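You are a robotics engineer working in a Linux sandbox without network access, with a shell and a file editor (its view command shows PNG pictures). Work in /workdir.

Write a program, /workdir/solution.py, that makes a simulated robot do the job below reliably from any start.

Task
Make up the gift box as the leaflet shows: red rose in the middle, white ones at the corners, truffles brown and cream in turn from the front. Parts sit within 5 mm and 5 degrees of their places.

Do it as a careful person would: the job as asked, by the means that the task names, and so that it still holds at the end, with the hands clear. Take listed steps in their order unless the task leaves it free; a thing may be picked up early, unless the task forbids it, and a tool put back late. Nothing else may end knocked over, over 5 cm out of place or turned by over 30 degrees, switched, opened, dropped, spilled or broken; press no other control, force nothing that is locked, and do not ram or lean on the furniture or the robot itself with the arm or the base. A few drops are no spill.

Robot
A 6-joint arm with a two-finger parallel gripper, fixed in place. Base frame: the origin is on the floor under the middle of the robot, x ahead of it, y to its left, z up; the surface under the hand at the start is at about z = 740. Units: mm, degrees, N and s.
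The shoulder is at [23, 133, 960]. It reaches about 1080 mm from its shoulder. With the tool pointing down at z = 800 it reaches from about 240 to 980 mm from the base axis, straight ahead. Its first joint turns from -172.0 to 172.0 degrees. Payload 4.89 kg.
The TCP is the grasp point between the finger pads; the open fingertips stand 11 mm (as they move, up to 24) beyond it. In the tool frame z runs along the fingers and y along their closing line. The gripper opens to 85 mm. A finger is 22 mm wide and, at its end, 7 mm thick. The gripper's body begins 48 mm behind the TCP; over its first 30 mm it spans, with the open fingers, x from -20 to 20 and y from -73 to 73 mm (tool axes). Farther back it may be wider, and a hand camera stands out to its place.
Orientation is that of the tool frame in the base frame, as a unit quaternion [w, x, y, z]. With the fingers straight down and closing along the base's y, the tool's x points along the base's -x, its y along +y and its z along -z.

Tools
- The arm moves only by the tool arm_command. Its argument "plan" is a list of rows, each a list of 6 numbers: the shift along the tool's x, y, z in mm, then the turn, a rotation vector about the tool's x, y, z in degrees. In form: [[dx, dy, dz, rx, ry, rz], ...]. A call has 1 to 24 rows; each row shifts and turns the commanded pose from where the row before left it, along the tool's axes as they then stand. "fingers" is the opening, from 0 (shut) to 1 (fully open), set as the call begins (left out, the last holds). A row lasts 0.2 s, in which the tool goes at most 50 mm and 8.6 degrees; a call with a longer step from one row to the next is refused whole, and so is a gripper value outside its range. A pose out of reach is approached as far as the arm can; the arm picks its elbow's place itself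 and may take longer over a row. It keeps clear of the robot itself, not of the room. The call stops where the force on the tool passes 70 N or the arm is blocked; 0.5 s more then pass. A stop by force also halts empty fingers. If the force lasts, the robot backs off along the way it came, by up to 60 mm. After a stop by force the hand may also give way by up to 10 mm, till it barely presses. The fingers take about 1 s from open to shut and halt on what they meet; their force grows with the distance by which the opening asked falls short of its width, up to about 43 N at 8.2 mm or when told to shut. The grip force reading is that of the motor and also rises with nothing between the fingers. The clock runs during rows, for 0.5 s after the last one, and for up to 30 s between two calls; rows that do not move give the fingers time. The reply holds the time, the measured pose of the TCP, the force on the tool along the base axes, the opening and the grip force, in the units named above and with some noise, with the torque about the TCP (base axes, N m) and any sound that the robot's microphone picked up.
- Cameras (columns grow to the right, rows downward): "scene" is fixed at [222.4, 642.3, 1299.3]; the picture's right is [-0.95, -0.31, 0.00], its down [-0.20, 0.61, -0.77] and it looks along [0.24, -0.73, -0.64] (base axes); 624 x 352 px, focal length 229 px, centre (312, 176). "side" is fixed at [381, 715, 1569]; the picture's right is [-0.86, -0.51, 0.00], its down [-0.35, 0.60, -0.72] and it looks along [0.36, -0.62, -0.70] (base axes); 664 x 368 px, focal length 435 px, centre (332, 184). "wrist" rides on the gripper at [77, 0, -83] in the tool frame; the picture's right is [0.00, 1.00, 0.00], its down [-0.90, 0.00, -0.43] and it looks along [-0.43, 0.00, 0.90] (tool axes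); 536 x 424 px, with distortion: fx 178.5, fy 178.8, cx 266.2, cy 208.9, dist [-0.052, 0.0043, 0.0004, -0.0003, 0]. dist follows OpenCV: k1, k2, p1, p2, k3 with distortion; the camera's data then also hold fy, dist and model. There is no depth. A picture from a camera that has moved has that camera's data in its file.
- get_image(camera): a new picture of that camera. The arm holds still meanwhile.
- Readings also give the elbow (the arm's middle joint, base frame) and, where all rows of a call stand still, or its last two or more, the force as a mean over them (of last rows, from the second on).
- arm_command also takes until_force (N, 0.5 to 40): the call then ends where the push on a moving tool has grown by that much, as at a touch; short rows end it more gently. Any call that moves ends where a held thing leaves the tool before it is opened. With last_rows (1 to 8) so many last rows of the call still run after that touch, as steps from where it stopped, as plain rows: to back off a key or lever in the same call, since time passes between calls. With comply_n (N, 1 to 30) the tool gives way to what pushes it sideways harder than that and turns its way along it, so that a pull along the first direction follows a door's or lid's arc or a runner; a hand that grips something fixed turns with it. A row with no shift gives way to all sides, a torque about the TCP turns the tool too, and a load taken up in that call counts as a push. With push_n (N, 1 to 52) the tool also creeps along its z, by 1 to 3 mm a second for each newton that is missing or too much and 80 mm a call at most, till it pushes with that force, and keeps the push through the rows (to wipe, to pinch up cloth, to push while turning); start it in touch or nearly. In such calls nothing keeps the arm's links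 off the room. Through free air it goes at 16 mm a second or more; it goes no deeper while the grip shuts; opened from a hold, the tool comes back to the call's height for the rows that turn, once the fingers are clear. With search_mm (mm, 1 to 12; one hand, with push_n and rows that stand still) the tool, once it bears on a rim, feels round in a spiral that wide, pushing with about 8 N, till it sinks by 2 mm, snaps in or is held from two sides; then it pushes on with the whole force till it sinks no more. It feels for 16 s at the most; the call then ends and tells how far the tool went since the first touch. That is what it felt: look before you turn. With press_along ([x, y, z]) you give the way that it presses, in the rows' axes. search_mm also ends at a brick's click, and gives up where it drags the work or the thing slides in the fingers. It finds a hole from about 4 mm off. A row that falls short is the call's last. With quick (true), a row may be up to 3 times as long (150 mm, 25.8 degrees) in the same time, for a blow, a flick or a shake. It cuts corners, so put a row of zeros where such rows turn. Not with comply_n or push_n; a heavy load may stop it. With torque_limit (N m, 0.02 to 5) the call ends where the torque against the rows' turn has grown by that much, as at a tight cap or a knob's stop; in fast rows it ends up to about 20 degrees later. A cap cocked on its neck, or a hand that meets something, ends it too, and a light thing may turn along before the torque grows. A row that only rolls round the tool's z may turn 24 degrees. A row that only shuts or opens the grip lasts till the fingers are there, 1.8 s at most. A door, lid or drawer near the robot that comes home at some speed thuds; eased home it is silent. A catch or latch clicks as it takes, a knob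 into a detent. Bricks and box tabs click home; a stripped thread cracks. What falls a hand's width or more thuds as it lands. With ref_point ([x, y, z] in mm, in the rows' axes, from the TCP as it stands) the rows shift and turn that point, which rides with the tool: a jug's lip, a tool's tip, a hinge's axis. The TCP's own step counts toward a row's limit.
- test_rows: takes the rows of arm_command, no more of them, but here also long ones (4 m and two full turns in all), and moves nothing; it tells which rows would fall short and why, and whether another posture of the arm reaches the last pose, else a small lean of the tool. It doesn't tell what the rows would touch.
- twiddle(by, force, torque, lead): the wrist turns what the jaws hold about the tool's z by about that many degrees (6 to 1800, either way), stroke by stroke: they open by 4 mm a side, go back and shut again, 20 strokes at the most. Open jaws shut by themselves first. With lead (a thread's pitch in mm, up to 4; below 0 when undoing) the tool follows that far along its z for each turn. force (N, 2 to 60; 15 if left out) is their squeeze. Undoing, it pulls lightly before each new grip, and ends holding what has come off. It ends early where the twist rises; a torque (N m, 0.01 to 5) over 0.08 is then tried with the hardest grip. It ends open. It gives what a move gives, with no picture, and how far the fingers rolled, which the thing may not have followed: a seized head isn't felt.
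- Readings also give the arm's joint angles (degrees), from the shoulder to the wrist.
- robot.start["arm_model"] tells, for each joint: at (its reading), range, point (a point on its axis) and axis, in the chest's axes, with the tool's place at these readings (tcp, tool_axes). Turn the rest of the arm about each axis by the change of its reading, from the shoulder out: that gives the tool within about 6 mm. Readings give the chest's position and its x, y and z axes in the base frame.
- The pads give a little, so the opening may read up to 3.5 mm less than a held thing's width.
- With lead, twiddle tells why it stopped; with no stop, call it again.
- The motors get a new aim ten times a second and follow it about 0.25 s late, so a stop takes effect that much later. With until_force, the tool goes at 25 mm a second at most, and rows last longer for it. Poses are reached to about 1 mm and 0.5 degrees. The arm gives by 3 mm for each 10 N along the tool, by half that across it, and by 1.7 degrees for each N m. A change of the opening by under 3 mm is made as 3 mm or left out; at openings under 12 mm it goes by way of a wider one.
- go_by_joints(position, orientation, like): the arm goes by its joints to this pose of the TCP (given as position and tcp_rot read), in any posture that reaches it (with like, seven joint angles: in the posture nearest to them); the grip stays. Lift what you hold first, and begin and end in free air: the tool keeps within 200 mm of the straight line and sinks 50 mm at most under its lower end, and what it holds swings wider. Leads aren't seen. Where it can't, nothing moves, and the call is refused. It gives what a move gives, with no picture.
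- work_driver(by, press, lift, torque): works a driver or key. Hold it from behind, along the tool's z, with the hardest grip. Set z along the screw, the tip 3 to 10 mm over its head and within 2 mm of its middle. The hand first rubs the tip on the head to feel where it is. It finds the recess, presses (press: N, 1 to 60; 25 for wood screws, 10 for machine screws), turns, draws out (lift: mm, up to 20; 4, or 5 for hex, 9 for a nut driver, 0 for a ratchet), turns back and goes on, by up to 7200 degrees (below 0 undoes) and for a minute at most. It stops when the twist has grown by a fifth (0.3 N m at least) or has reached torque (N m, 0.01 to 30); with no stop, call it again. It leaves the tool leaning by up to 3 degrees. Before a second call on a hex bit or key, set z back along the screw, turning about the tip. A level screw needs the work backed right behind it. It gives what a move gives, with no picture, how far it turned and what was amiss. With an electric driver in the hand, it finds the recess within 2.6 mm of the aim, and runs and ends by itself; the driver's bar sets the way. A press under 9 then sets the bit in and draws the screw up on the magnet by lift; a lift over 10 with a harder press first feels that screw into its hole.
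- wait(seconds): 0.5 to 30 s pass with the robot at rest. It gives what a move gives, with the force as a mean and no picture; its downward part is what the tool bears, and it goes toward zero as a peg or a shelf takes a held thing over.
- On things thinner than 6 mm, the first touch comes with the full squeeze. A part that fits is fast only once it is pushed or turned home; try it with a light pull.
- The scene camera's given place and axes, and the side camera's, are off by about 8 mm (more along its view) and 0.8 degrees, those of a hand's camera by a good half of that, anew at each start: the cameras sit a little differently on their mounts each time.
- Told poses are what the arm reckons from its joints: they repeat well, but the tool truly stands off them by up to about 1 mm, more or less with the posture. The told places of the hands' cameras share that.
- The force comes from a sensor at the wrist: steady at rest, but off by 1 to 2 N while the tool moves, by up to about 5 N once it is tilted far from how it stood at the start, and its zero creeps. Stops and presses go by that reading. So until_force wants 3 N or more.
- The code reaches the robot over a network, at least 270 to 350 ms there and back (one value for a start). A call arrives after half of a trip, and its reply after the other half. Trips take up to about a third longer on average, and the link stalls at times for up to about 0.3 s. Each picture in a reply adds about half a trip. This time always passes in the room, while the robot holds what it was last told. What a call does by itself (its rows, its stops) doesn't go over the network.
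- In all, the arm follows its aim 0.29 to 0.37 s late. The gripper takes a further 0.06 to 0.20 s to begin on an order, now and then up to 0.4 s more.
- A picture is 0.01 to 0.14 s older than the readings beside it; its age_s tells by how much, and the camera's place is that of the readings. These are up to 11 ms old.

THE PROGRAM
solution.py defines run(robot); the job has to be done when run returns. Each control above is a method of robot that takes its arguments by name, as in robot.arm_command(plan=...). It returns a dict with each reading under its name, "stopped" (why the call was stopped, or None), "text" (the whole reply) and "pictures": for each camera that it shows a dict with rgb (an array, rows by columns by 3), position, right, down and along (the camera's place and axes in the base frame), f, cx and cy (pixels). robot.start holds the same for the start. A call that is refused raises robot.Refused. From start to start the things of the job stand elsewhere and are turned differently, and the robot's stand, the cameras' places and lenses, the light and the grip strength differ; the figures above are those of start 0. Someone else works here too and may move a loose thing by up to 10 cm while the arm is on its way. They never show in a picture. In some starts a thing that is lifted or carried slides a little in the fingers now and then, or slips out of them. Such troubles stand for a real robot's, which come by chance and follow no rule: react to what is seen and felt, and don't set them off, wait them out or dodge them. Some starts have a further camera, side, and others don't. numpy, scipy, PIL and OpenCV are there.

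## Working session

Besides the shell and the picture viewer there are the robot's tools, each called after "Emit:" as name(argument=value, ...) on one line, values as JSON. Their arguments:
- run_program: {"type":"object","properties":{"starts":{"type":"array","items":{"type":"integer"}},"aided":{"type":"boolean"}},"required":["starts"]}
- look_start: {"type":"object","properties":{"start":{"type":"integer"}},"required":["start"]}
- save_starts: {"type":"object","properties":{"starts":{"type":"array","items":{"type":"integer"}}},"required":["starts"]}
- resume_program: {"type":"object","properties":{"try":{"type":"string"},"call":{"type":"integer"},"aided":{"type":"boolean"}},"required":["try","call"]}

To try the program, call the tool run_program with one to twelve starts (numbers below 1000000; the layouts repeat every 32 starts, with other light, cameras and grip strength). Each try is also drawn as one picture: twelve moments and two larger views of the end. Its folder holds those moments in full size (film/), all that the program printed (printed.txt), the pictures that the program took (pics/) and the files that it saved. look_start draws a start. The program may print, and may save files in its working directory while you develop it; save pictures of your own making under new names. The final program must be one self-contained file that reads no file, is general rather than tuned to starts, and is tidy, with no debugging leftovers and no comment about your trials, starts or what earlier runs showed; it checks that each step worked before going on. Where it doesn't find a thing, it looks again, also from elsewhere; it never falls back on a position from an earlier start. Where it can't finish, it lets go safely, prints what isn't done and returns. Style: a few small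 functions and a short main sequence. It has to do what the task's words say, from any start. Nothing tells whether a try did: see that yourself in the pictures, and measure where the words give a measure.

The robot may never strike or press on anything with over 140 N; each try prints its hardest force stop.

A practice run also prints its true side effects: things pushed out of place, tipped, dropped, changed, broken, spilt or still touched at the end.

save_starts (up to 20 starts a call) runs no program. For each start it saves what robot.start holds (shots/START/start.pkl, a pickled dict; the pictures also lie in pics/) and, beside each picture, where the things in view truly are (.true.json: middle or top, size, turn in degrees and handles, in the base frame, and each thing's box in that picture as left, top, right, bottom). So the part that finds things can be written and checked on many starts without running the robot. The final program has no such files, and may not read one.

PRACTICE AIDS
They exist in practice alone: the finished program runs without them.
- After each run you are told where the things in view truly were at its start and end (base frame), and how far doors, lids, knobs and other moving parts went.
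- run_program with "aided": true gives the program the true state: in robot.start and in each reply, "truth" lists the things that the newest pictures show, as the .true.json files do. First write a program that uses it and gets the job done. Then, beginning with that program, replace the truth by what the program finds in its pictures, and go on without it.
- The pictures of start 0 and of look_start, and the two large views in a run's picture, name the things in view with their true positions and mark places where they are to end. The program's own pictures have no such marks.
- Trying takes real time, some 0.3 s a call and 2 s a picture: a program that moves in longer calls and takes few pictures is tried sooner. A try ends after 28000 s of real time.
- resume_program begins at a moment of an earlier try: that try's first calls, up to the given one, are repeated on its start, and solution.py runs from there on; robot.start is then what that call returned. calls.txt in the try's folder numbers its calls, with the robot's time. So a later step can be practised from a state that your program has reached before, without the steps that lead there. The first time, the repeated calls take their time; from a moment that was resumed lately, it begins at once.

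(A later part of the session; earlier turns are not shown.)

```bash
cd /workdir && cat src/p7_job.py
```

```text
# ---------------------------------------------------------------- the job

class Job:
    def __init__(self, robot):
        self.arm = Arm(robot)
        self.bench = Bench(self.arm)
        self.todo = leaflet()
        self.origin = None      # the hand's pose as it took the held part
        self.misses = []        # where the hand failed to get hold of a part

    @property
    def parts(self):
        return [step.part for step in self.todo]

    def setback(self, pose):
        """The cost of trying again where the hand has failed."""
        return 8 * sum(norm(at(pose) - place) < 20 for place in self.misses)

    def plan_grip(self, step, sighting):
        """The hand's best pose on a part: clear of other things, upright and with little left to turn."""
        part, obstacles, plans = step.part, self.bench.obstacles(but=sighting.pose), []
        for turn in (0, 180) if part.shape.period < 360 else (0,):
            pose = sighting.pose @ flat(yaw=turn)
            for rank, grip in enumerate(part.grips):
                upright = pose @ part.grasp(grip)
                goal = shifted(leaned(shifted(upright, UP * 45)), -UP * 45)
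                lean = norm(coordinates(goal)[4:])
                twists = np.array([twist(goal), twist(self.bench.place(step) @ part.grasp(grip))])
                if reachable(goal) and lean <= (15 if isinstance(part.shape, Head) else 2) and max(abs(twists)) < 165:
                    room = min(clearance(goal, part.opening, obstacles), 12)
                    cost = rank + lean - room + np.ptp(twists) / 60 + self.setback(goal)
                    plans.append((cost, len(plans), goal, pose))
        return min(plans)[2:] if plans else (None, None)

    def hemmed_in(self, sighting, goal):
        """Whether the fingers lack room beside a foam bar. The more often they have failed, the more they need."""
        room = min(clearance(goal, BAR.opening, self.bench.obstacles(but=sighting.pose)), 12)
        return sighting.shape is FOAM and room < self.setback(goal) / 2 - 2

    def pull(self, part, pose, distance=70, spread=30):
        """Draws a part nearer, or aside where there's more room, with the fingertips of the leaning hand."""
        arm, top = self.arm, carry(pose, UP * part.shape.top)
        away = hard_way(hand(top + UP * 65, 0))
        outline, others = carry(pose, part.shape.points) - top, self.bench.obstacles(but=pose) - top
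        ways = (-distance * unit(away + turn) for turn in sorted(np.linspace(-spread, spread, 9), key=abs))
        way = max(ways, key=lambda way: min(cdist((outline + way)[:, :2], others[:, :2]).min(), 22))
        far_edge = (outline @ unit(away))[abs(outline @ unit(away + 90)) < 8].max()

        def tips(reach, lean, height):
            axes = hand(top, heading(top) + 150, -lean * unit(away + 90))[:3, :3]
            return frame(top + reach * unit(away) + UP * height - fingertip(0) * axes[:, 2], axes)

        for reach in [far_edge + 14] * int(far_edge < distance - 25) + [20, 10, 0, -10, -20]:
            for lean in range(30, 56, 4):
                if reachable(tips(reach, lean, 26)) and reachable(tips(reach, lean, -12)):
                    arm.grip(0)
                    arm.travel(tips(reach - 40, lean, 80))
                    arm.go(tips(reach, lean, 26))
                    height = arm.lower(tips(reach, lean, -12), step=2, force=3) - 13.5
                    arm.go(tips(reach, lean, height), shifted(tips(reach, lean, height), way), step=10)
                    return arm.go(shifted(tips(reach - 30, lean, 80), way))
        raise Trouble(f'the {part.name} lies out of reach')

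    def make_room(self, step):
        """Where two bars leave the third too little room, the fingers open between them and push them apart."""
        arm, bench = self.arm, self.bench
        bars = [other for other in bench.built if other.part is step.part is BAR]
        for _ in range(3 * (len(bars) == 2)):
            view = arm.look_at(carry(bench.place(step), UP * FOAM.top), 200)
            seen = bench.see_box(view) and all([bench.see_built(view, bar, LYING) for bar in bars])
            if not seen or np.ptp([bench.built[bar][1, 3] for bar in bars]) > np.ptp(ROWS) - 1.5:
                return
            goal = bench.place(step) @ hand(UP * 40, 0)
            arm.grip(14)
            arm.travel(shifted(goal, UP * 50))
            if arm.enter(goal, 28) < 4:
                arm.grip(31.5)
                arm.grip(18)
            arm.rise(50)

    def take(self, step):
        arm, bench, part = self.arm, self.bench, step.part
        for _ in range(7):
            sighting = bench.locate(part, self.parts)
            goal, pose = self.plan_grip(step, sighting)
            if goal is None and part.block:
                self.pull(part, sighting.pose)
            elif goal is not None and self.hemmed_in(sighting, goal):
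                self.pull(part, sighting.pose, 35, 110)
            else:
                break
        sighting.failures += 1
        if goal is None:
            raise Trouble(f'the {part.name} stays out of reach')
        on_part = inv(pose) @ goal
        arm.grip(part.opening)
        arm.travel(shifted(goal, UP * 45))
        pose, support = sighting.shape.fit(arm.look(), pose)
        if support < .55:
            raise Trouble(f'the {part.name} is no longer there')
        if arm.enter(pose @ on_part, part.depth) > 4 or not arm.seize(part.closing_for(arm.strength), part.width):
            self.misses.append(at(goal))
            arm.release(part.opening - arm.gap)
            raise Trouble(f'the grip missed the {part.name}')
        bench.loose.remove(sighting)
        bench.note_beside(sighting, self.parts)
        arm.load, self.origin = inv(on_part), pose @ on_part
        arm.rise(part.lift - part.foot if part.block else 45, step=15)

    def hover(self, step):
        """Brings the held part over its place and looks at that. Tells whether it's still under the part."""
        arm, bench, part = self.arm, self.bench, step.part
        place = bench.place(step)
        for lift in (part.lift, part.lift + 110):
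            goal = shifted(place, UP * (TABLE + lift - place[2, 3])) @ inv(arm.load)
            arm.travel(leaned(goal), cruise=goal[2, 3])
            view = arm.look()
            view.cover(part.shape.corners(view.tool @ arm.load))
            if bench.see_box(view):
                if step.base and step.base.part is not LINER:
                    bench.see_built(view, step.base)
                return apart(at(place), at(bench.place(step))) < 15
        raise Trouble('the box is not where it was')

    def aim(self, place):
        """Stands a held rose over its hole, and looks till its stem stays there, as it may swing. Gives its place."""
        arm = self.arm
        for _ in range(5):
            view = arm.look()
            tip, (hole, support) = stem_end(view, flat(z=arm.load[2, 3])), HOLE.fit(view, place)
            place = hole if support > .55 else place
            if tip is not None:
                tip *= norm(at(arm.load)) / norm(tip)
                arm.load = frame(tip, Rotation.align_vectors(-tip, arm.load[:3, 2])[0].as_matrix() @ arm.load[:3, :3])
            goal = shifted(place, UP * (HOLE.top + 28)) @ inv(arm.load)
            if tip is not None and norm(at(arm.pose @ arm.load) - at(goal @ arm.load)) < 3:
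                break
            arm.go(goal, step=20)
        return place

    def plant(self, place, shift):
        """Sets a held rose's stem in its hole, gently at first. Gives the height that is left."""
        arm, depth = self.arm, HOLE.top + 2
        goal = self.aim(place) @ flat(*shift, -2) @ inv(arm.load)
        arm.go(shifted(goal, UP * (depth + 11)), step=10)
        arm.settle(shifted(goal, UP * (depth + 11)))
        if arm.lower(shifted(goal, UP * (depth - 6)), step=1, force=3) < 1.5:
            arm.lower(goal, step=2.5)
        left = arm.pose[2, 3] - goal[2, 3]
        if left > depth - 10:       # the stem stands on the foam, which shows how far it has slid in the fingers
            arm.load = arm.load @ flat(z=depth - left)
        return left

    def put(self, step):
        arm, part = self.arm, step.part
        for shift in ((0, 0), (.5, .5), (-.5, -.5), (1, -1), (-1, 1)):
            if not (self.hover(step) or self.hover(step)):
                raise Trouble('the box keeps moving')
            place = self.bench.place(step)
            goal = place @ flat(*shift, part.drop or -2) @ inv(arm.load)
            if step.way:
                way = [place @ inv(step.place) @ pose @ inv(arm.load) for pose in step.way]
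                arm.go(way[0], step=10)
                arm.settle(way[0])
                if not arm.move(*way[1:], goal, step=2.5, until_force=8):
                    arm.rise(45, step=10)
                    break
                return arm.release(part.release)
            if isinstance(part.shape, Head):
                left = self.plant(place, shift)
            else:
                arm.go(shifted(goal, UP * min(arm.pose[2, 3] - goal[2, 3], part.sink + 70)), step=20)
                left = arm.enter(goal, part.sink + 2)
            if left < part.short:
                return arm.release(part.release)
            arm.rise(20, step=10)
        raise Trouble(f'the {part.name} does not go in')

    def straighten(self, step):
        """Stands up the card, which has play in its slot: takes hold of it, lifts it a little and sets it down."""
        arm, part = self.arm, step.part
        goal = self.bench.place(step) @ part.grasp(part.grips[0])
        arm.grip(part.opening)
        arm.travel(shifted(goal, UP * 45))
        if arm.enter(goal, part.depth) < 4 and arm.seize(part.closing, part.width):
            arm.rise(2.5, step=1)
            arm.lower(shifted(goal, -2 * UP), step=1, force=3)
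        arm.release(part.release)

    def put_back(self, part):
        self.arm.travel(shifted(self.origin, UP * 60))
        self.arm.enter(self.origin, 45)
        self.arm.release(part.release)

    def stands_ready(self, step, middle):
        """Whether a fallen part stands so that it can be taken as usual. If so, it counts as loose again."""
        bench, part, pose = self.bench, step.part, middle @ inv(step.part.block.middle)
        shape, foot = (part.shape, part.foot * (part is DIVIDER)) if bench.on_table(pose) else (part.boxed, FLOOR)
        level = abs(middle[2, 0]) < .07 and middle[2, 2] > .96 and abs(pose[2, 3] - TABLE - foot) < 7
        if not level or not (bench.on_table(pose) or part is DIVIDER and apart(at(pose), at(bench.box)) < 25):
            return False
        sighting = Sighting(shape, flat(*at(middle)[:2], TABLE + foot, yaw_of(pose)), 1, failures=-2)
        bench.loose.append(sighting)
        if bench.confirm(sighting):
            goal = self.plan_grip(step, sighting)[0]
            if goal is None or clearance(goal, part.opening, bench.obstacles(but=sighting.pose)) > 3:
                return True
            bench.loose.remove(sighting)
        return False

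    def lift(self, part, middle):
        """Picks a fallen part up however it lies, by a hold that hasn't failed before."""
        arm, steps = self.arm, np.arange(-160, 161, 8)
        if part is DIVIDER and abs(middle[2, 2]) < .2:      # a board that seems nearly flat is pinched as if it were
            middle = middle @ frame(axes=rot(X * np.degrees(np.arctan(middle[2, 2] / middle[2, 1]))))
        ground = flat(*at(middle)[:2], TABLE - 10 + FLOOR * (not self.bench.on_table(middle)))
        obstacles = np.vstack([self.bench.obstacles(), carry(ground, list(product(steps, steps, [0])))])

        def cost(hold):
            pose = middle @ hold.start
            return hold.cost + effort(pose, hold.opening, obstacles) + self.setback(pose)

        hold = min(part.holds(), key=cost)
        if cost(hold) == np.inf:
            return self.pull(part, middle @ inv(part.block.middle))
        goal = middle @ hold.start
        arm.grip(hold.opening)
        arm.travel(goal @ flat(z=-45))
        if part is INSERT:      # its wells leave the fingers little play
            pose, support = part.shape.fit(arm.look(), middle @ inv(part.block.middle), LOOSE)
            goal = pose @ part.block.middle @ hold.start if support > .6 else goal
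            arm.go(goal @ flat(z=-30), step=10)
        if not arm.move(goal, step=3, until_force=4):
            arm.go(arm.pose @ flat(z=min(fingertip(hold.opening) - fingertip(hold.width) + 1.5, -1)))
        left = (inv(arm.pose) @ goal)[2, 3]
        if left > 14 or not arm.seize(max(hold.width - part.block.squeeze, 0), hold.width):
            self.misses.append(at(goal))
            arm.release(hold.opening - arm.gap)
            raise Astray(f'the grip missed the fallen {part.name}', at(middle))
        arm.load = flat(z=left) @ inv(part.block.middle @ hold.end)
        arm.rise(60, step=10)

    def set_down(self, part):
        """Sets a held part down upright, or so that it comes a step nearer to that. Gives the spot.

        A part held from its side is tipped over. A board held by its edges is laid across a corner of the
        box, where the fingers get at its faces.
        """
        arm, bench, block = self.arm, self.bench, part.block
        on_block = inv(arm.load @ block.middle)
        roll = round(np.degrees(np.arctan2(on_block[1, 2], -on_block[2, 2])))
        if part is not DIVIDER:
            roll -= np.clip(roll, -55, 55)
            places = [bench.last[TRAY] @ flat(yaw=yaw) for yaw in (0, 90, 180, 270)]
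        else:
            place = flat(-94, 57, BOX.top, 45) if roll % 180 else flat(z=FLOOR)
            places = [bench.box @ place @ flat(yaw=yaw) for yaw in (0, 180)]
        turned, obstacles = frame(axes=rot(-X * roll)), bench.obstacles()
        turned[2, 3] = -carry(turned, block.corners)[:, 2].min()
        goal = min((place @ turned @ on_block for place in places), key=lambda p: effort(p, arm.gap + 10, obstacles))
        arm.travel(leaned(shifted(goal, UP * 65)))
        arm.lower(shifted(goal, -UP * 15), step=3, force=3)
        spot = at(arm.pose @ inv(on_block))
        arm.release(10)
        return spot

    def inspect(self, step):
        """Checks from above that a part sits in its place. The card's top only stands out from the front."""
        bench, part = self.bench, step.part
        for height in (200, 250):
            view = self.arm.look_at(carry(bench.place(step), [-135 * (part is CARD), 0, part.shape.top]), height)
            if bench.see_box(view) and part is CARD:
                bench.see_built(view, step.base, LYING)
            pose, support = part.boxed.fit(view, bench.place(step), LOOSE, (6, 4, 2.5, 1.5), least=.2)
            if support > .55 and bench.accept(step, pose):
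                if part is not LINER:
                    bench.see_built(view, step, LYING)
                return True
        return False

    def retrieve(self, step, middle):
        """Gives None if a part that has gone astray stands ready to be taken, else lifts it and gives its spot."""
        if self.stands_ready(step, middle):
            return None
        self.lift(step.part, middle)
        return at(middle)

    def install(self, step):
        """Puts one part in its place, and gets it back where it goes astray. Tells whether it's seen to sit there."""
        arm, part, spot, placed, searches = self.arm, step.part, None, False, 0
        for attempt in range(24 if part.block else 12):
            try:
                if arm.load is not None and part.block:
                    spot = self.set_down(part)
                elif spot is None:
                    if arm.load is None:
                        self.make_room(step)
                        self.take(step)
                    self.put(step)
                    spot, placed = at(self.bench.place(step)), True
                elif apart(spot, at(self.bench.place(step))) < 25 and self.inspect(step):
                    return True
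                elif part.block:
                    middle = self.bench.hunt(part, spot)
                    if part.block.topsy and self.bench.accept(step, middle @ inv(part.block.middle)):
                        return True
                    spot = self.retrieve(step, middle)
                elif placed and part is CARD and attempt < 10:
                    self.straighten(step)
                elif placed:
                    return False
                else:
                    spot = None
            except Trouble as trouble:
                print(f'{part.name}: {trouble}')
                spot, searches = getattr(trouble, 'spot', spot), searches + isinstance(trouble, Missing)
                if searches == 3:
                    break
        raise Trouble(f'the {part.name} could not be put in its place')

    def let_go(self):
        """Puts down whatever the hand still holds, and takes the hand clear."""
        try:
            if self.arm.load is not None:
                part = self.todo[0].part
                self.set_down(part) if part.block else self.put_back(part)
            self.arm.rise(100)
        except Trouble as trouble:
            print(f'While letting go, {trouble}.')


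def run(robot):
    job, unsure = Job(robot), []
    try:
        job.bench.calibrate()
        job.bench.survey(job.parts)
        while job.todo:
            if not job.install(job.todo[0]):
                unsure.append(job.todo[0].part.name)
            job.todo.pop(0)
    except (Trouble, robot.Refused) as trouble:
        print(f'Stopped, because {trouble}. Not done:', ', '.join(part.name for part in job.parts))
    job.let_go()
    if unsure:
        print('Put in, but not seen to sit right:', ', '.join(unsure))
    elif not job.todo:
        print('The gift box is made up.')
```

```bash
cd /workdir && cat src/p6_bench.py && cat src/p5_parts.py
```

```text
# ---------------------------------------------------------------- finding things

@dataclass(eq=False)
class Sighting:
    shape: Shape
    pose: np.ndarray
    support: float
    failures: int = 0       # of the hand to take the thing


class Bench:
    """What the camera has found: the box, the parts in it and the loose ones around it."""

    def __init__(self, arm):
        self.arm, self.box, self.built, self.loose = arm, None, {}, []
        self.last = {}          # for each shape, where one was last looked for
        self.roses = []         # where roses have been seen; they stand together

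    def find_box(self, least):
        """Finds the box from high up, and a first guess at how the camera sits on the hand and its colour cast."""
        self.arm.mount, self.arm.gains, shape = np.eye(4), np.ones(3), replace(BOX, colour='light')
        ahead = heading(at(self.arm.pose if self.box is None else self.box))
        for turn in (0, -30, 30, -60, 60, 15, -15, 45, -45):
            spot = flat(*740 * unit(ahead + turn)[:2], TABLE)
            view = self.arm.look_at(at(spot), 430, ahead + turn)
            found = [f for z in (0, -18, 18) for f in shape.search(view, shifted(spot, UP * z), 300, slack=FREE)]
            pose, support = max(found, key=lambda f: f[1], default=(None, 0))
            if support > least:
                pose = pose @ flat(yaw=180 * (pose[:3, 1] @ at(pose) < 0))
                self.arm.mount, self.box = calibrate([view], BOX, [pose])
                return self.balance([view])
        raise Trouble('the box is not in sight')

    def balance(self, views):
        paint = np.vstack([view.pixels(view.project(carry(self.box, BOX.patches))) for view in views])
        self.arm.gains = (PAINT * self.arm.gains / np.median(paint, axis=0)) ** 1.2

    def calibrate(self):
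        """Finds how the camera sits on the hand and its colour cast, from views all round the box."""
        for least in (.65, .8, .7):
            self.find_box(least)
            views = []
            for height, yaw, lean, x in ((240, 90, 0, 0), (240, -90, 0, 0), (150, -45, -15, 0), (170, 0, 0, 50),
                                         (170, 0, 0, -50), (150, 45, 15, 0)):
                middle = carry(self.box, [x, 0, BOX.top])
                views.append(self.arm.look_at(middle, height, yaw_of(self.box) + 90 + yaw, lean=lean))
                found = BOX.search(views[-1], self.box, 25, 5, FREE)[:1] or [(self.box, 0)]
                self.arm.mount, self.box = calibrate(views, BOX, [self.box] * (len(views) - 1) + [found[0][0]])
                if min(BOX.fit(view, self.box, KNOWN)[1] for view in views) < .6:
                    break
            else:
                self.home = self.box
                return self.balance(views)
        raise Trouble('the views of the box disagree')

    def on_table(self, pose):
        """Whether a place is neither in the box nor on the leaflet behind it."""
        x, y, _ = abs(carry(inv(self.box), at(pose)))
        across, back, _ = carry(inv(self.home), at(pose))
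        return (x > 134 or y > 97) and back < 135 + 1.2 * max(abs(across) - 150, 0)

    def survey(self, parts, radius=800, turn=0):
        """Looks over the whole table for these parts."""
        wanted = {part.shape: part.foot for part in parts if part.shape.grain > 1} | {PLATE: 0}
        self.loose = [s for s in self.loose if s.shape not in wanted]
        for offset in (27, 9, -9, -27, -45):
            azimuth = heading(at(self.home)) + offset + turn
            spot = radius * unit(azimuth) + UP * TABLE
            view = self.arm.look_at(spot, 390, azimuth - 90, off=0)
            for shape, foot in wanted.items():
                for pose, support in shape.search(view, frame(spot + UP * foot), 380, count=6):
                    if support > .6 and self.on_table(pose):
                        self.note(Sighting(shape, pose, support - apart(at(pose), spot) / 3000))
        roses = self.sightings(RED.shape, WHITE.shape, PINK.shape)
        self.roses += [at(rose.pose) for rose in roses]
        self.loose = [s for s in self.loose if s not in roses or apart(at(s.pose), np.median(self.roses, axis=0)) < 250]
        for plate in self.sightings(PLATE)[:1]:
            self.note_beside(plate, parts)

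    def note(self, new):
        same = [s for s in self.loose if s.shape is new.shape and apart(at(s.pose), at(new.pose)) < 35]
        self.loose = [s for s in self.loose if s not in same] + [max([new, *same], key=lambda s: s.support)]

    def sightings(self, *shapes):
        """The likeliest first, and among sure ones the nearest."""
        return sorted((s for s in self.loose if s.shape in shapes),
                      key=lambda s: (s.failures, -min(s.support, .75), norm(at(s.pose))))

    def look_closely(self, shape, pose, radius=130):
        """The pose of a thing that should be near this one, from straight above it; or None."""
        height = max(TABLE + 250 - pose[2, 3] - shape.top, 150)
        for rise in (0, 110):
            for _ in range(3):
                view = self.arm.look_at(carry(pose, UP * shape.top), height + rise)
                found = [p for p, support in shape.search(view, pose, radius)
                         if support > .65 and self.on_table(p) == self.on_table(pose)]
                if not found:
                    break
                nearest = min(found, key=lambda p: apart(at(p), at(pose)) // 20)
                shift, pose, rise = apart(at(nearest), at(pose)), nearest, 0
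                if shift < 12:
                    return pose
        return None

    def confirm(self, sighting):
        pose = self.look_closely(sighting.shape, sighting.pose)
        self.last[sighting.shape] = sighting.pose if pose is None else pose
        if pose is None:
            self.loose.remove(sighting)
        else:
            sighting.pose, sighting.support = pose, 1
        return pose is not None

    def locate(self, part, parts):
        """A fresh sighting of a part. Looks over the table again, from elsewhere, where it's missing."""
        for again in ((740, 9), (860, -9), None):
            for sighting in self.sightings(part.shape, part.boxed):
                if self.confirm(sighting):
                    return sighting
            if again:
                self.survey(parts, *again)
                self.note_around(part, 3 * again[1])
        if part.block and part.shape in self.last:
            raise Astray(f'no {part.name} stands upright', at(self.last[part.shape]))
        raise Missing(f'no {part.name} is in sight')

    def note_beside(self, sighting, parts):
        """Notes the parts that wait next to a thing, whose x is taken to point away from the robot."""
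        base = sighting.pose @ flat(yaw=180 * (sighting.pose[:3, 0] @ at(sighting.pose) < 0))
        for part in parts:
            if part.beside[:1] == (sighting.shape,) and not self.sightings(part.shape):
                lift = UP * (TABLE + part.foot - base[2, 3])
                self.loose += [Sighting(part.shape, shifted(base @ spot, lift), 1) for spot in part.beside[1:]]

    def note_around(self, part, turn):
        """Notes guesses for a small part, which is easily missed from afar: among the roses, or near its last spot."""
        if isinstance(part.shape, Head) and self.roses:
            middle = frame(np.median(self.roses, axis=0))
        elif part.beside and part.shape in self.last:
            middle = self.last[part.shape]
        else:
            return
        guesses = (shifted(middle, 75 * unit(turn + angle)) for angle in (0, 120, 240))
        self.loose += [Sighting(part.shape, pose, .4) for pose in guesses if self.on_table(pose)]

    def obstacles(self, but=None):
        """Points on the tops of all things but the one at this pose, and on the leaflet."""
        leaflet = [[x, 150 + .5 * z, z] for x in range(-260, 261, 20) for z in range(0, 261, 20)]
        loose = [carry(s.pose, s.shape.points) for s in self.loose if s.pose is not but and s.support > .7]
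        loose += [carry(s.pose, HOLDER) for s in self.sightings(PAPER)]
        built = [carry(self.box @ pose, step.part.shape.points) for step, pose in self.built.items()]
        return np.vstack([carry(self.home, leaflet), carry(self.box, BOX.points), *loose, *built])

    def see_box(self, view):
        """Updates the box's pose from a view. Tells whether it was there."""
        for step, pose in self.built.items():
            if isinstance(step.part.shape, Head):
                view.cover(step.part.shape.corners(self.box @ pose))
        found = [BOX.fit(view, self.box, least=.2)]
        if found[0][1] < .75:
            found += BOX.search(view, self.box, 130, 45)
        pose, support = max(found, key=lambda f: f[1])
        if support > .6:
            self.box = pose
        return support > .6

    def see_built(self, view, step, slack=KNOWN):
        for other, pose in self.built.items():
            if other.base is step:
                view.cover(other.part.shape.corners(self.box @ pose))
        pose, support = step.part.boxed.fit(view, self.box @ self.built[step], slack, least=.2)
        if support > .5:
            self.built[step] = inv(self.box) @ pose
        return support > .5

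    def view_from_side(self, spot, turn, side, part):
        """A picture of a spot on the table, without the hand and the known things that are like a part."""
        yaw = heading(spot) + turn
        view = self.arm.look_at(np.r_[spot[:2], TABLE] + 130 * side * unit(yaw + 90), 300, yaw, off=7)
        view.cover(carry(view.tool, GRIPPER))
        alike = (BROWN, CREAM) if isinstance(part.block, Ball) else (part,)
        others = [s.pose for s in self.sightings(*(other.shape for other in alike)) if s.support > .7]
        for pose in others + [self.box @ pose for step, pose in self.built.items() if step.part in alike]:
            view.cover(carry(pose @ part.block.middle, part.block.corners))
        return view

    def hunt(self, part, spot):
        """The pose of the middle of a part that has fallen near a spot."""
        self.arm.rise(40)
        self.arm.grip(0)
        self.see_box(self.arm.look_at(carry(self.box, UP * BOX.top), 260))
        centre, aside = spot, part.block.stray * unit(heading(spot) + 90)
        for turn, further in ((45, aside), (20, -aside), (70, 0), (55, 0)):
            views = [self.view_from_side(centre, turn - back, side, part)
                     for back, side in ((0, 1), (0, -1), (45, 0), (90, -1), (90, 1))]
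            middle, score = part.block.find(views, part.shape, self.box, centre)
            if score > .6 and apart(at(middle), centre) < 90:
                return middle
            centre = at(middle) if score > .6 else spot + further
        raise Missing(f'the fallen {part.name} is not in sight')

    def place(self, step):
        """Where a step's part belongs, in the base frame."""
        return self.box @ self.built.get(step.base, np.eye(4)) @ step.place

    def accept(self, step, pose):
        """Counts a step's part as built if this pose of it is that of its place."""
        shape, error = step.part.shape, inv(self.place(step)) @ pose
        turn = rot(UP * (wrap(yaw_of(error), shape.period) - yaw_of(error))) @ error[:3, :3]
        if norm(carry(error, UP * shape.top)[:2]) < step.part.play and abs(error[2, 3]) < 6 and norm(rotvec(turn)) < 5:
            self.built[step] = inv(self.box) @ self.place(step)
        return step in self.built


# ---------------------------------------------------------------- the parts and the leaflet's steps
# The box's x runs to the right and its y to the back, as seen from its label.

WELLS = (-65.6, -26.8, 12.1, 50.9)      # along the insert, from the front
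SLOT = 80.4                             # the card's place along the insert
ROWS = (-56, 0, 56)                     # the roses' grid
FLOOR = 8                               # the box's

BOX = Shape(rectangle(268, 194, 60, wall=60) + rectangle(252, 178, 60, way=-1)[::2], 60, (0, 0, 1), 'white')
PLATE = Shape(rectangle(230, 60, 4), 4, (0, 0, 1), 'white')
BOARD = Shape(rectangle(6, 175, 50), 50, (0, 1, 0), 'wood', inset=3, grain=2)
TRAY = Shape(rectangle(168, 174, 36, wall=36, corner=9), 36, (-1, 0, .8), 'black', twins=(flat(yaw=90),))
RIM = Shape(rectangle(168, 174, 36, corner=9, sides=(-X, Y, -Y)), 36, (-.33, -.33, -.33), 'black')
HOLES = [probe for x in ROWS for probe in circle(9, 43, -1, (x, 0), 8)]
FOAM = Shape(rectangle(159, 54, 44, wall=44) + HOLES, 44, (-.8, 1, -.2), 'green')
HOLE = Shape(circle(9, 45, -1, count=16), 45, FOAM.channel, 'green', spots=circle(17, 45))    # from a rose's place
CUPS = [probe for y in WELLS for probe in circle(29, 38, -1, (0, y))]
GOLD = Shape(edge([28.5, -8, 38], X, 152, 38) + edge([-28.5, -8, 38], -X, 152, 38)
             + edge([0, -87, 38], -Y, 50, 38) + edge([0, 87, 50], Y, 50, 50)
             + edge([0, SLOT - 1.6, 50], Y, 50) + edge([0, SLOT + 1.6, 50], -Y, 50) + CUPS,
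             38, (0, 1, -1), 'gold', period=360, inset=2.5, twins=(flat(y=WELLS[0] + WELLS[3], yaw=180),))
PAPER = Strip(rectangle(2, 55, 60), 60, None, 'pale', period=360, grain=.7)
HOLDER = [[x, y, 13.5] for x in range(-13, 48, 10) for y in range(-50, 51, 10)]     # its top, from the card in it


@dataclass(eq=False)
class Part:
    name: str
    shape: Shape
    foot: float             # its height over the table while it waits
    grips: list             # (x, y, yaw) of the hand on it
    depth: float            # of the fingertips below its top
    width: float            # between the fingers
    opening: float          # to take it
    closing: float          # the opening to ask for, which sets the squeeze
    release: float          # how far the fingers open to let go
    sink: float             # how far the hand takes it down into the box or the part that takes it
    short: float            # how far short of that it may be felt to stop
    drop: float = 0         # how far it then slides by itself, where there's no room for the fingers
    lift: float = 100       # its height over the table while it's carried
    play: float = 5         # how far its top may be seen off its place
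    boxed: Shape = None     # how it looks in the box, if different
    beside: tuple = ()      # a shape next to which it waits, and the places there
    block: Block = None     # its bulk, to find and lift it after a fall

    def __post_init__(self):
        self.boxed = self.boxed or self.shape

    def grasp(self, grip):
        """The hand's pose on the part."""
        return hand([*grip[:2], self.shape.top - self.depth + fingertip(self.width)], grip[2])

    def closing_for(self, strength):
        """A rose is easily crushed, so strong fingers close less far on it."""
        return self.closing + isinstance(self.shape, Head) * (strength - 23) / 12.5

    def holds(self):
        """All ways to hold its block, the usual ones among them."""
        usual = (inv(self.block.middle) @ self.grasp(grip) for grip in self.grips)
        return [*self.block.holds(), *(Hold(pose, pose, self.width, self.opening, -8) for pose in usual)]


def truffle(name, channel, colour, dome, x):
    ring = Shape(circle(14.6, 30) + circle(9.6, 30, -1), 30, channel, colour, 1, spots=circle(4, 30), grain=1)
    return Part(name, ring, 3.5, [(0, 0, 90)], 16.5, 25.6, 38, 21, 6, sink=13, short=4, drop=3.5, lift=120,
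                beside=(PLATE, flat(x), flat(-x)), block=Ball(dome))


def rose(colour, yaw, closing):
    head = Head(circle(50, 92, wall=25), 92, None, colour, spots=circle(10, 92) + circle(22, 92), grain=1.5)
    return Part(colour + ' rose', head, 5, [(0, 0, yaw)], 28, 34, 52, closing, 8, sink=45, short=15, lift=130)


DIVIDER = Part('divider', BOARD, 6, [(0, 0, 90)], 25, 6, 20, 0, 8, sink=52, short=20,
               boxed=replace(BOARD, channel=(1, 0, -1)), block=Block((175, 6, 50), 90))
LINER = Part('liner', TRAY, 0, [(82.6, 0, 90), (-82.6, 0, 90), (0, -85.6, 0), (0, 85.6, 0)], 17, 2.8, 20, 0, 11,
             sink=20, short=4, drop=32, play=8, boxed=RIM, block=Block((168, 174, 36), hollow=True))
BAR = Part('foam bar', FOAM, 0, [(0, 0, 0)], 17, 47.6, 62, 44, 10, sink=25, short=4, drop=23,
           boxed=replace(FOAM, edges=rectangle(159, 54, 44, sides=(X, -X)) + HOLES), block=Block((159, 54, 44), 0, HOLES))
INSERT = Part('insert', GOLD, 0, [(0, -7.35, 180), (0, -7.35, 0)], 14, 16.4, 30, 0, 11, sink=52, short=20,
              block=Block((174, 57, 38), 90, CUPS, topsy=False))
CARD = Part('card', PAPER, 6.5, [(0, 0, 90), (0, 0, -90)], 20, 1.6, 20, 0, 12, sink=12, short=10, lift=120, play=2.5,
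            boxed=Shape(edge([.8, 0, 60], X, 50), 60, (0, 0, 1), 'pale', inset=3),
            beside=(BOARD, flat(-33)))
BROWN = truffle('brown truffle', (1, 0, -.8), 'brown', 'cocoa', 29)
CREAM = truffle('cream truffle', (0, -.5, -.5), 'pale', 'cream', 87)
RED, WHITE, PINK = rose('red', 2, 29.8), rose('white', 7, 30.2), rose('pink', -3, 28.7)


@dataclass(eq=False)
class Step:
    part: Part
    place: np.ndarray       # on its base
    base: 'Step' = None     # the step whose part takes it; the box if None
    way: tuple = ()         # poses on its base through which it goes in, if not straight down


def tuck(row):
    """A bar's way into the loose liner: the left end dips in and draws the liner up to it, then the right follows."""
    marks = (4, .95, 62, 8), (4, .95, 40, 8), (-4.2, .95, 40, 8), (-4.2, .95, 27, 0), (1.5, 1, 27, 0)
    return [nudge([x, share * row, z, 0, -tilt, 0]) for x, share, z, tilt in marks]


def leaflet():
    liner, insert = Step(LINER, flat(-38.3, 0, FLOOR)), Step(INSERT, flat(95, 0, FLOOR))
    bars = {row: Step(BAR, flat(0, row, 4), liner, tuck(row)) for row in sorted(ROWS, key=abs, reverse=True)}
    truffles = [Step(part, flat(0, y, 22), insert) for part, y in zip((BROWN, CREAM, BROWN, CREAM), WELLS)]
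    card = Step(CARD, flat(-1.2, SLOT, 38, 90), insert)
    roses = [Step(part, flat(x, 0, -1, 45), bars[row]) for off_middle, part in ((0, RED), (2, WHITE), (1, PINK))
             for row in ROWS[::-1] for x in ROWS if np.count_nonzero([x, row]) == off_middle]
    return [Step(DIVIDER, flat(56, 0, FLOOR)), liner, *bars.values(), insert, *truffles, card, *roses]
```

```bash
cd /workdir && cat src/p4_arm.py && cat src/p1_geometry.py && cat tmp/x4.py tmp/lg.sh
```

```text
# ---------------------------------------------------------------- the arm

AXIS = np.array([60., 0, 960])      # the first joint, at the shoulder's height
MAST = 107                          # how far that joint turns before the arm meets its mast
CAMERA = np.array([77., 0, -82])    # in the tool frame
GRIPPER = [[12, y, 26] for y in (-16, 16)] + [[22, y, -45] for y in (-75, 75)]    # its outline when shut
CRUISE = TABLE + 225                # the TCP's height at which a load clears everything


class Trouble(Exception):
    """A step didn't go as it should."""


class Missing(Trouble):
    """A search has found nothing."""


class Astray(Trouble):
    """A part is neither in the hand nor in its place, but somewhere near a spot."""

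    def __init__(self, text, spot):
        super().__init__(text)
        self.spot = spot


def hand(position, yaw, lean=(0, 0, 0)):
    """A pose of the TCP with the fingers down, closing across yaw, and the camera behind them."""
    return frame(position, rot(lean) @ rot(UP * yaw) @ np.diag([-1., 1, -1]))


def posture(pose):
    """The first joint's angle at a pose, and the span from the shoulder to the forearm's end."""
    wrist = at(pose) - 242 * pose[:3, 2] - AXIS
    bearing = heading(wrist) - np.degrees(np.arcsin(134 / max(norm(wrist[:2]), 134)))
    side = unit(bearing + 90)
    link = np.cross(side, pose[:3, 2])
    return bearing, norm(wrist - 134 * side + 100 * link / norm(link))


def reachable(pose):
    """Within the arm's length, and short of the mast behind it."""
    bearing, span = posture(pose)
    return abs(bearing) < MAST and span < 808


def hard_way(pose):
    """The heading in which a pose lies out of reach: outward, or round towards the mast."""
    bearing = posture(pose)[0]
    return heading(at(pose) - AXIS) + 90 * np.sign(bearing) * (abs(bearing) >= MAST)


def leaned(pose):
    """The pose with the least lean that the arm needs to get there."""
    axis = -unit(hard_way(pose) + 90)
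    poses = (frame(at(pose), rot(angle * axis) @ pose[:3, :3]) for angle in range(45))
    return next((p for p in poses if reachable(p)), pose)


def coordinates(pose):
    """Position, yaw and lean, with the yaw counted so that the last joint stays in its range."""
    axis = np.cross(-UP, pose[:3, 2])
    lean = np.degrees(axis / np.sinc(np.arccos(np.clip(-pose[2, 2], -1, 1)) / np.pi))
    bearing = posture(pose)[0]
    return np.r_[at(pose), bearing + wrap(heading(-rot(-lean) @ pose[:3, 0]) - bearing), lean]


def twist(pose):
    """About the last joint's angle at a pose."""
    return posture(pose)[0] - coordinates(pose)[3]


def clearance(pose, gap, points):
    """The least distance from the hand to things that stand up to these points."""
    x, y, z = carry(inv(pose), points).T
    up = fingertip(gap) - z
    half_width = np.minimum(gap / 2 + np.interp(up, [6, 8, 38, 60], [7, 12.5, 12.5, 40]), 75)
    half_depth = np.interp(-z, [30, 48, 78, 80], [11, 20, 20, 40])
    to_fingers = np.maximum.reduce([abs(x) - half_depth, abs(y) - half_width, -up])
    to_camera = np.maximum(np.hypot(x - CAMERA[0], y) - 32, z - CAMERA[2] - 22)
    return np.minimum(to_fingers, to_camera).min()


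def effort(pose, gap, points):
    """How awkward a pose of the hand is, by its lean, the wrist's twist and the lack of room."""
    lean, turn = norm(coordinates(pose)[4:]), abs(twist(pose))
    if lean > 66 or turn > 165 or not all(reachable(p) and posture(p)[1] > 300 for p in (pose, pose @ flat(z=-45))):
        return np.inf
    return lean / 12 + turn / 60 - min(clearance(pose, gap, points), 12)


class Arm:
    def __init__(self, robot):
        self.robot, self.mount, self.gains = robot, np.eye(4), np.ones(3)
        self.offsets = []       # of the TCP's place, as the camera's data give it, from its readings
        self.load = None        # the held part's pose in the hand
        self.strength = 0       # the hardest squeeze so far
        self.read(robot.start)

    def read(self, reply):
        self.reading = frame(reply['position'], Rotation.from_quat(np.roll(reply['tcp_rot'], -1)).as_matrix())
        self.pose = shifted(self.reading, np.mean(self.offsets or [0], axis=0))
        self.gap, self.squeeze = reply['finger_gap'], reply['grasp_force']
        self.strength = max(self.strength, self.squeeze)
        if self.load is not None and not self.holding:      # the part may only have shifted to a narrower place
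            load, self.load = self.load, None
            if not self.tighten():
                raise Astray('the part slipped out of the fingers', at(self.pose @ load))
            self.load = load
        return reply

    @property
    def holding(self):
        return self.gap > .8 and self.squeeze > 1.5

    def move(self, *goals, step=42, **options):
        """Goes straight through the goals. Tells whether nothing stopped it."""
        marks, path = [coordinates(p) for p in (self.pose, *goals)], [self.pose]
        for a, b in zip(marks, marks[1:]):
            turn = abs(b[3] - a[3]) + norm(b[4:] - a[4:])
            count = int(np.ceil(max(norm(b[:3] - a[:3]) / step, turn / 8)))
            path += [hand(q[:3], q[3], q[4:]) for q in np.linspace(a, b, count + 1)[1:]]
        rows = [np.r_[at(d), rotvec(d[:3, :3])].tolist() for d in (inv(a) @ b for a, b in zip(path, path[1:]))]
        for i in range(0, len(rows), 24):
            stopped = self.read(self.robot.arm_command(plan=rows[i:i + 24], **options))['stopped']
            if stopped:     # a part that only shifts in the fingers stops the call too
                return 'left the tool' in stopped and len(goals) == 1 and self.move(*goals, step=step, **options)
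        return True

    def go(self, *goals, **options):
        """A move through free air, which has to arrive."""
        if not self.move(*goals, **options) or norm(at(self.pose) - at(goals[-1])) > 12:
            raise Trouble('the arm fell short of its goal')

    def travel(self, goal, cruise=CRUISE):
        """Up to a safe height, across and down to the goal. Long ways keep to the nearer end's radius."""
        distance = apart(at(self.pose), at(goal))
        if distance < 25 and abs(twist(goal) - twist(self.pose)) < 25:
            return self.go(goal)
        way = [shifted(p, UP * max(cruise - p[2, 3], 0)) for p in (self.pose, goal)]
        near, far = sorted(way, key=lambda p: norm(at(p)[:2]))
        excess = norm(at(far)[:2]) - norm(at(near)[:2])
        if excess > 60 and distance > excess + 60:
            way.insert(1, shifted(far, -excess * unit(posture(far)[0])))
        self.go(*map(leaned, way), goal)

    def settle(self, goal):
        """Takes up what a move has left over."""
        for _ in range(3):
            error = inv(self.pose) @ goal
            if norm(at(error)[:2]) < .5 and norm(at(error)) < 1.5 and norm(rotvec(error[:3, :3])) < .3:
                return
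            self.go(goal, step=10)

    def lower(self, goal, step=5, force=4):
        """Goes slowly until it touches something. Gives the height that is left."""
        self.move(goal, step=step, until_force=force)
        return self.pose[2, 3] - goal[2, 3]

    def enter(self, goal, depth):
        """Lines up over an opening that deep and goes in until it touches. Gives the height that is left."""
        entry = shifted(goal, UP * (depth + 5))
        if self.lower(entry, step=3) < 2:
            self.settle(entry)
            self.lower(goal, step=np.clip(depth / 14, 1, 2.5))
        return self.pose[2, 3] - goal[2, 3]

    def rise(self, height, step=42):
        self.go(leaned(shifted(self.pose, UP * height)), step=step)

    def grip(self, gap):
        self.read(self.robot.arm_command(plan=[[0.] * 6], fingers=gap / 85))

    def tighten(self):
        self.grip(max(self.gap - 5, 0))
        return self.holding

    def seize(self, gap, width):
        """Closes to an opening. Tells whether the fingers then hold a thing of about that width."""
        self.grip(gap)
        return (self.holding or gap > 0 and self.tighten()) and abs(self.gap - width) < 2 + width / 6

    def release(self, by):
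        self.load = None
        self.grip(min(self.gap + by, 85))
        self.go(leaned(self.pose @ flat(z=-40)), step=15)

    def look(self):
        picture = self.robot.get_image(camera='wrist')['pictures']['wrist']
        self.offsets.append(picture['position'] - carry(self.reading, CAMERA))
        self.pose = shifted(self.reading, self.offsets[-1])
        return View(picture, self.pose, self.gap, self.mount, self.gains)

    def look_at(self, point, height, yaw=None, off=5, lean=0):
        """A picture from over a point, or from as near as the arm gets. The point lies off degrees ahead."""
        if yaw is None:
            yaw = heading(point) + np.clip(wrap(coordinates(self.pose)[3] - heading(point)), -160, 140)
        axes = hand(point, yaw, lean * unit(yaw))[:3, :3]
        pose = frame(point - axes @ (height * rot(-off * Y)[:, 2] + CAMERA), axes)
        while not reachable(pose):
            pose = shifted(pose, -5 * unit(hard_way(pose)))
        self.travel(pose)
        return self.look()


"""Makes up the gift box in the leaflet's order: divider, liner, foam bars, insert, truffles, card and roses.

The wrist camera is first calibrated on the box. Each part is then found again just before it's taken, lowered into
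its place until it's felt to arrive, and checked from above. A part that slips from the fingers is looked for and
picked up again.
"""
from dataclasses import dataclass, replace
from itertools import combinations, product

import cv2
import numpy as np
from scipy import ndimage
from scipy.spatial.distance import cdist
from scipy.spatial.transform import Rotation

# ---------------------------------------------------------------- geometry (mm, degrees)

X, Y, UP = np.eye(3)
TABLE = 740
inv = np.linalg.inv
norm = np.linalg.norm


def rot(vector):
    return Rotation.from_rotvec(vector, degrees=True).as_matrix()


def rotvec(matrix):
    return Rotation.from_matrix(matrix).as_rotvec(degrees=True)


def unit(angle):
    return np.array([np.cos(np.radians(angle)), np.sin(np.radians(angle)), 0])


def heading(vector):
    return np.degrees(np.arctan2(vector[1], vector[0]))


def wrap(angle, period=360):
    return (angle + period / 2) % period - period / 2


def frame(position=(0, 0, 0), axes=np.eye(3)):
    pose = np.eye(4)
    pose[:3, :3], pose[:3, 3] = axes, position
    return pose


def flat(x=0, y=0, z=0, yaw=0):
    return frame((x, y, z), rot(UP * yaw))


def nudge(six):
    return frame(six[:3], rot(six[3:]))


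def shifted(pose, vector):
    return frame(at(pose) + vector, pose[:3, :3])


def at(pose):
    return pose[:3, 3]


def yaw_of(pose):
    return heading(pose[:3, 0])


def carry(pose, points):
    return np.asarray(points, float) @ pose[:3, :3].T + at(pose)


def apart(a, b):
    """Distance of two points, seen from above."""
    return norm(np.subtract(a[:2], b[:2]))


_put = Job.put; _DONE = set()
def _drop(s, step):
    arm, bench = s.arm, s.bench
    if step in _DONE or step.part not in _WHICH: return _put(s, step)
    _DONE.add(step)
    goal = shifted(bench.place(step), UP * (TABLE + step.part.lift - bench.place(step)[2, 3])) @ inv(arm.load)
    arm.go(shifted(arm.pose, UP * (goal[2, 3] - arm.pose[2, 3])))
    d = (at(goal) - at(arm.pose)) * _SHARES[len(_DONE) - 1]
    arm.go(shifted(arm.pose, d))
    load, arm.load = arm.load, None
    arm.read(arm.robot.arm_command(plan=[np.r_[arm.pose[:3, :3].T @ (d / norm(d) * 15), 0, 0, 0].tolist()] * 2, fingers=(arm.gap + 14) / 85))
    say('SPOT', step.part.name, at(arm.pose).tolist())
    raise Astray('dropped', at(arm.pose @ load))
Job.put = _drop
_lift = Job.lift
def _lf(s, *a):
    _STATE['lifts'] = _STATE.get('lifts', 0) + 1
    if _STATE['lifts'] > 12: raise ValueError('dev')
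    return _lift(s, *a)
Job.lift = _lf
grep -v "fit \|search\|see_built\|plan_grip\|enter\|PUT\|INSPECT\|LIFT" ${1:-$(ls -d runs/[0-9]* | tail -1)}/log.txt | cut -c1-170 | sed 's/stopped in row//; s/the force on the tool changed by as much//; s/ truffle//' | grep -v "grip.*f0\.[0-9] \|grip 0.0" | head -${2:-70}
```

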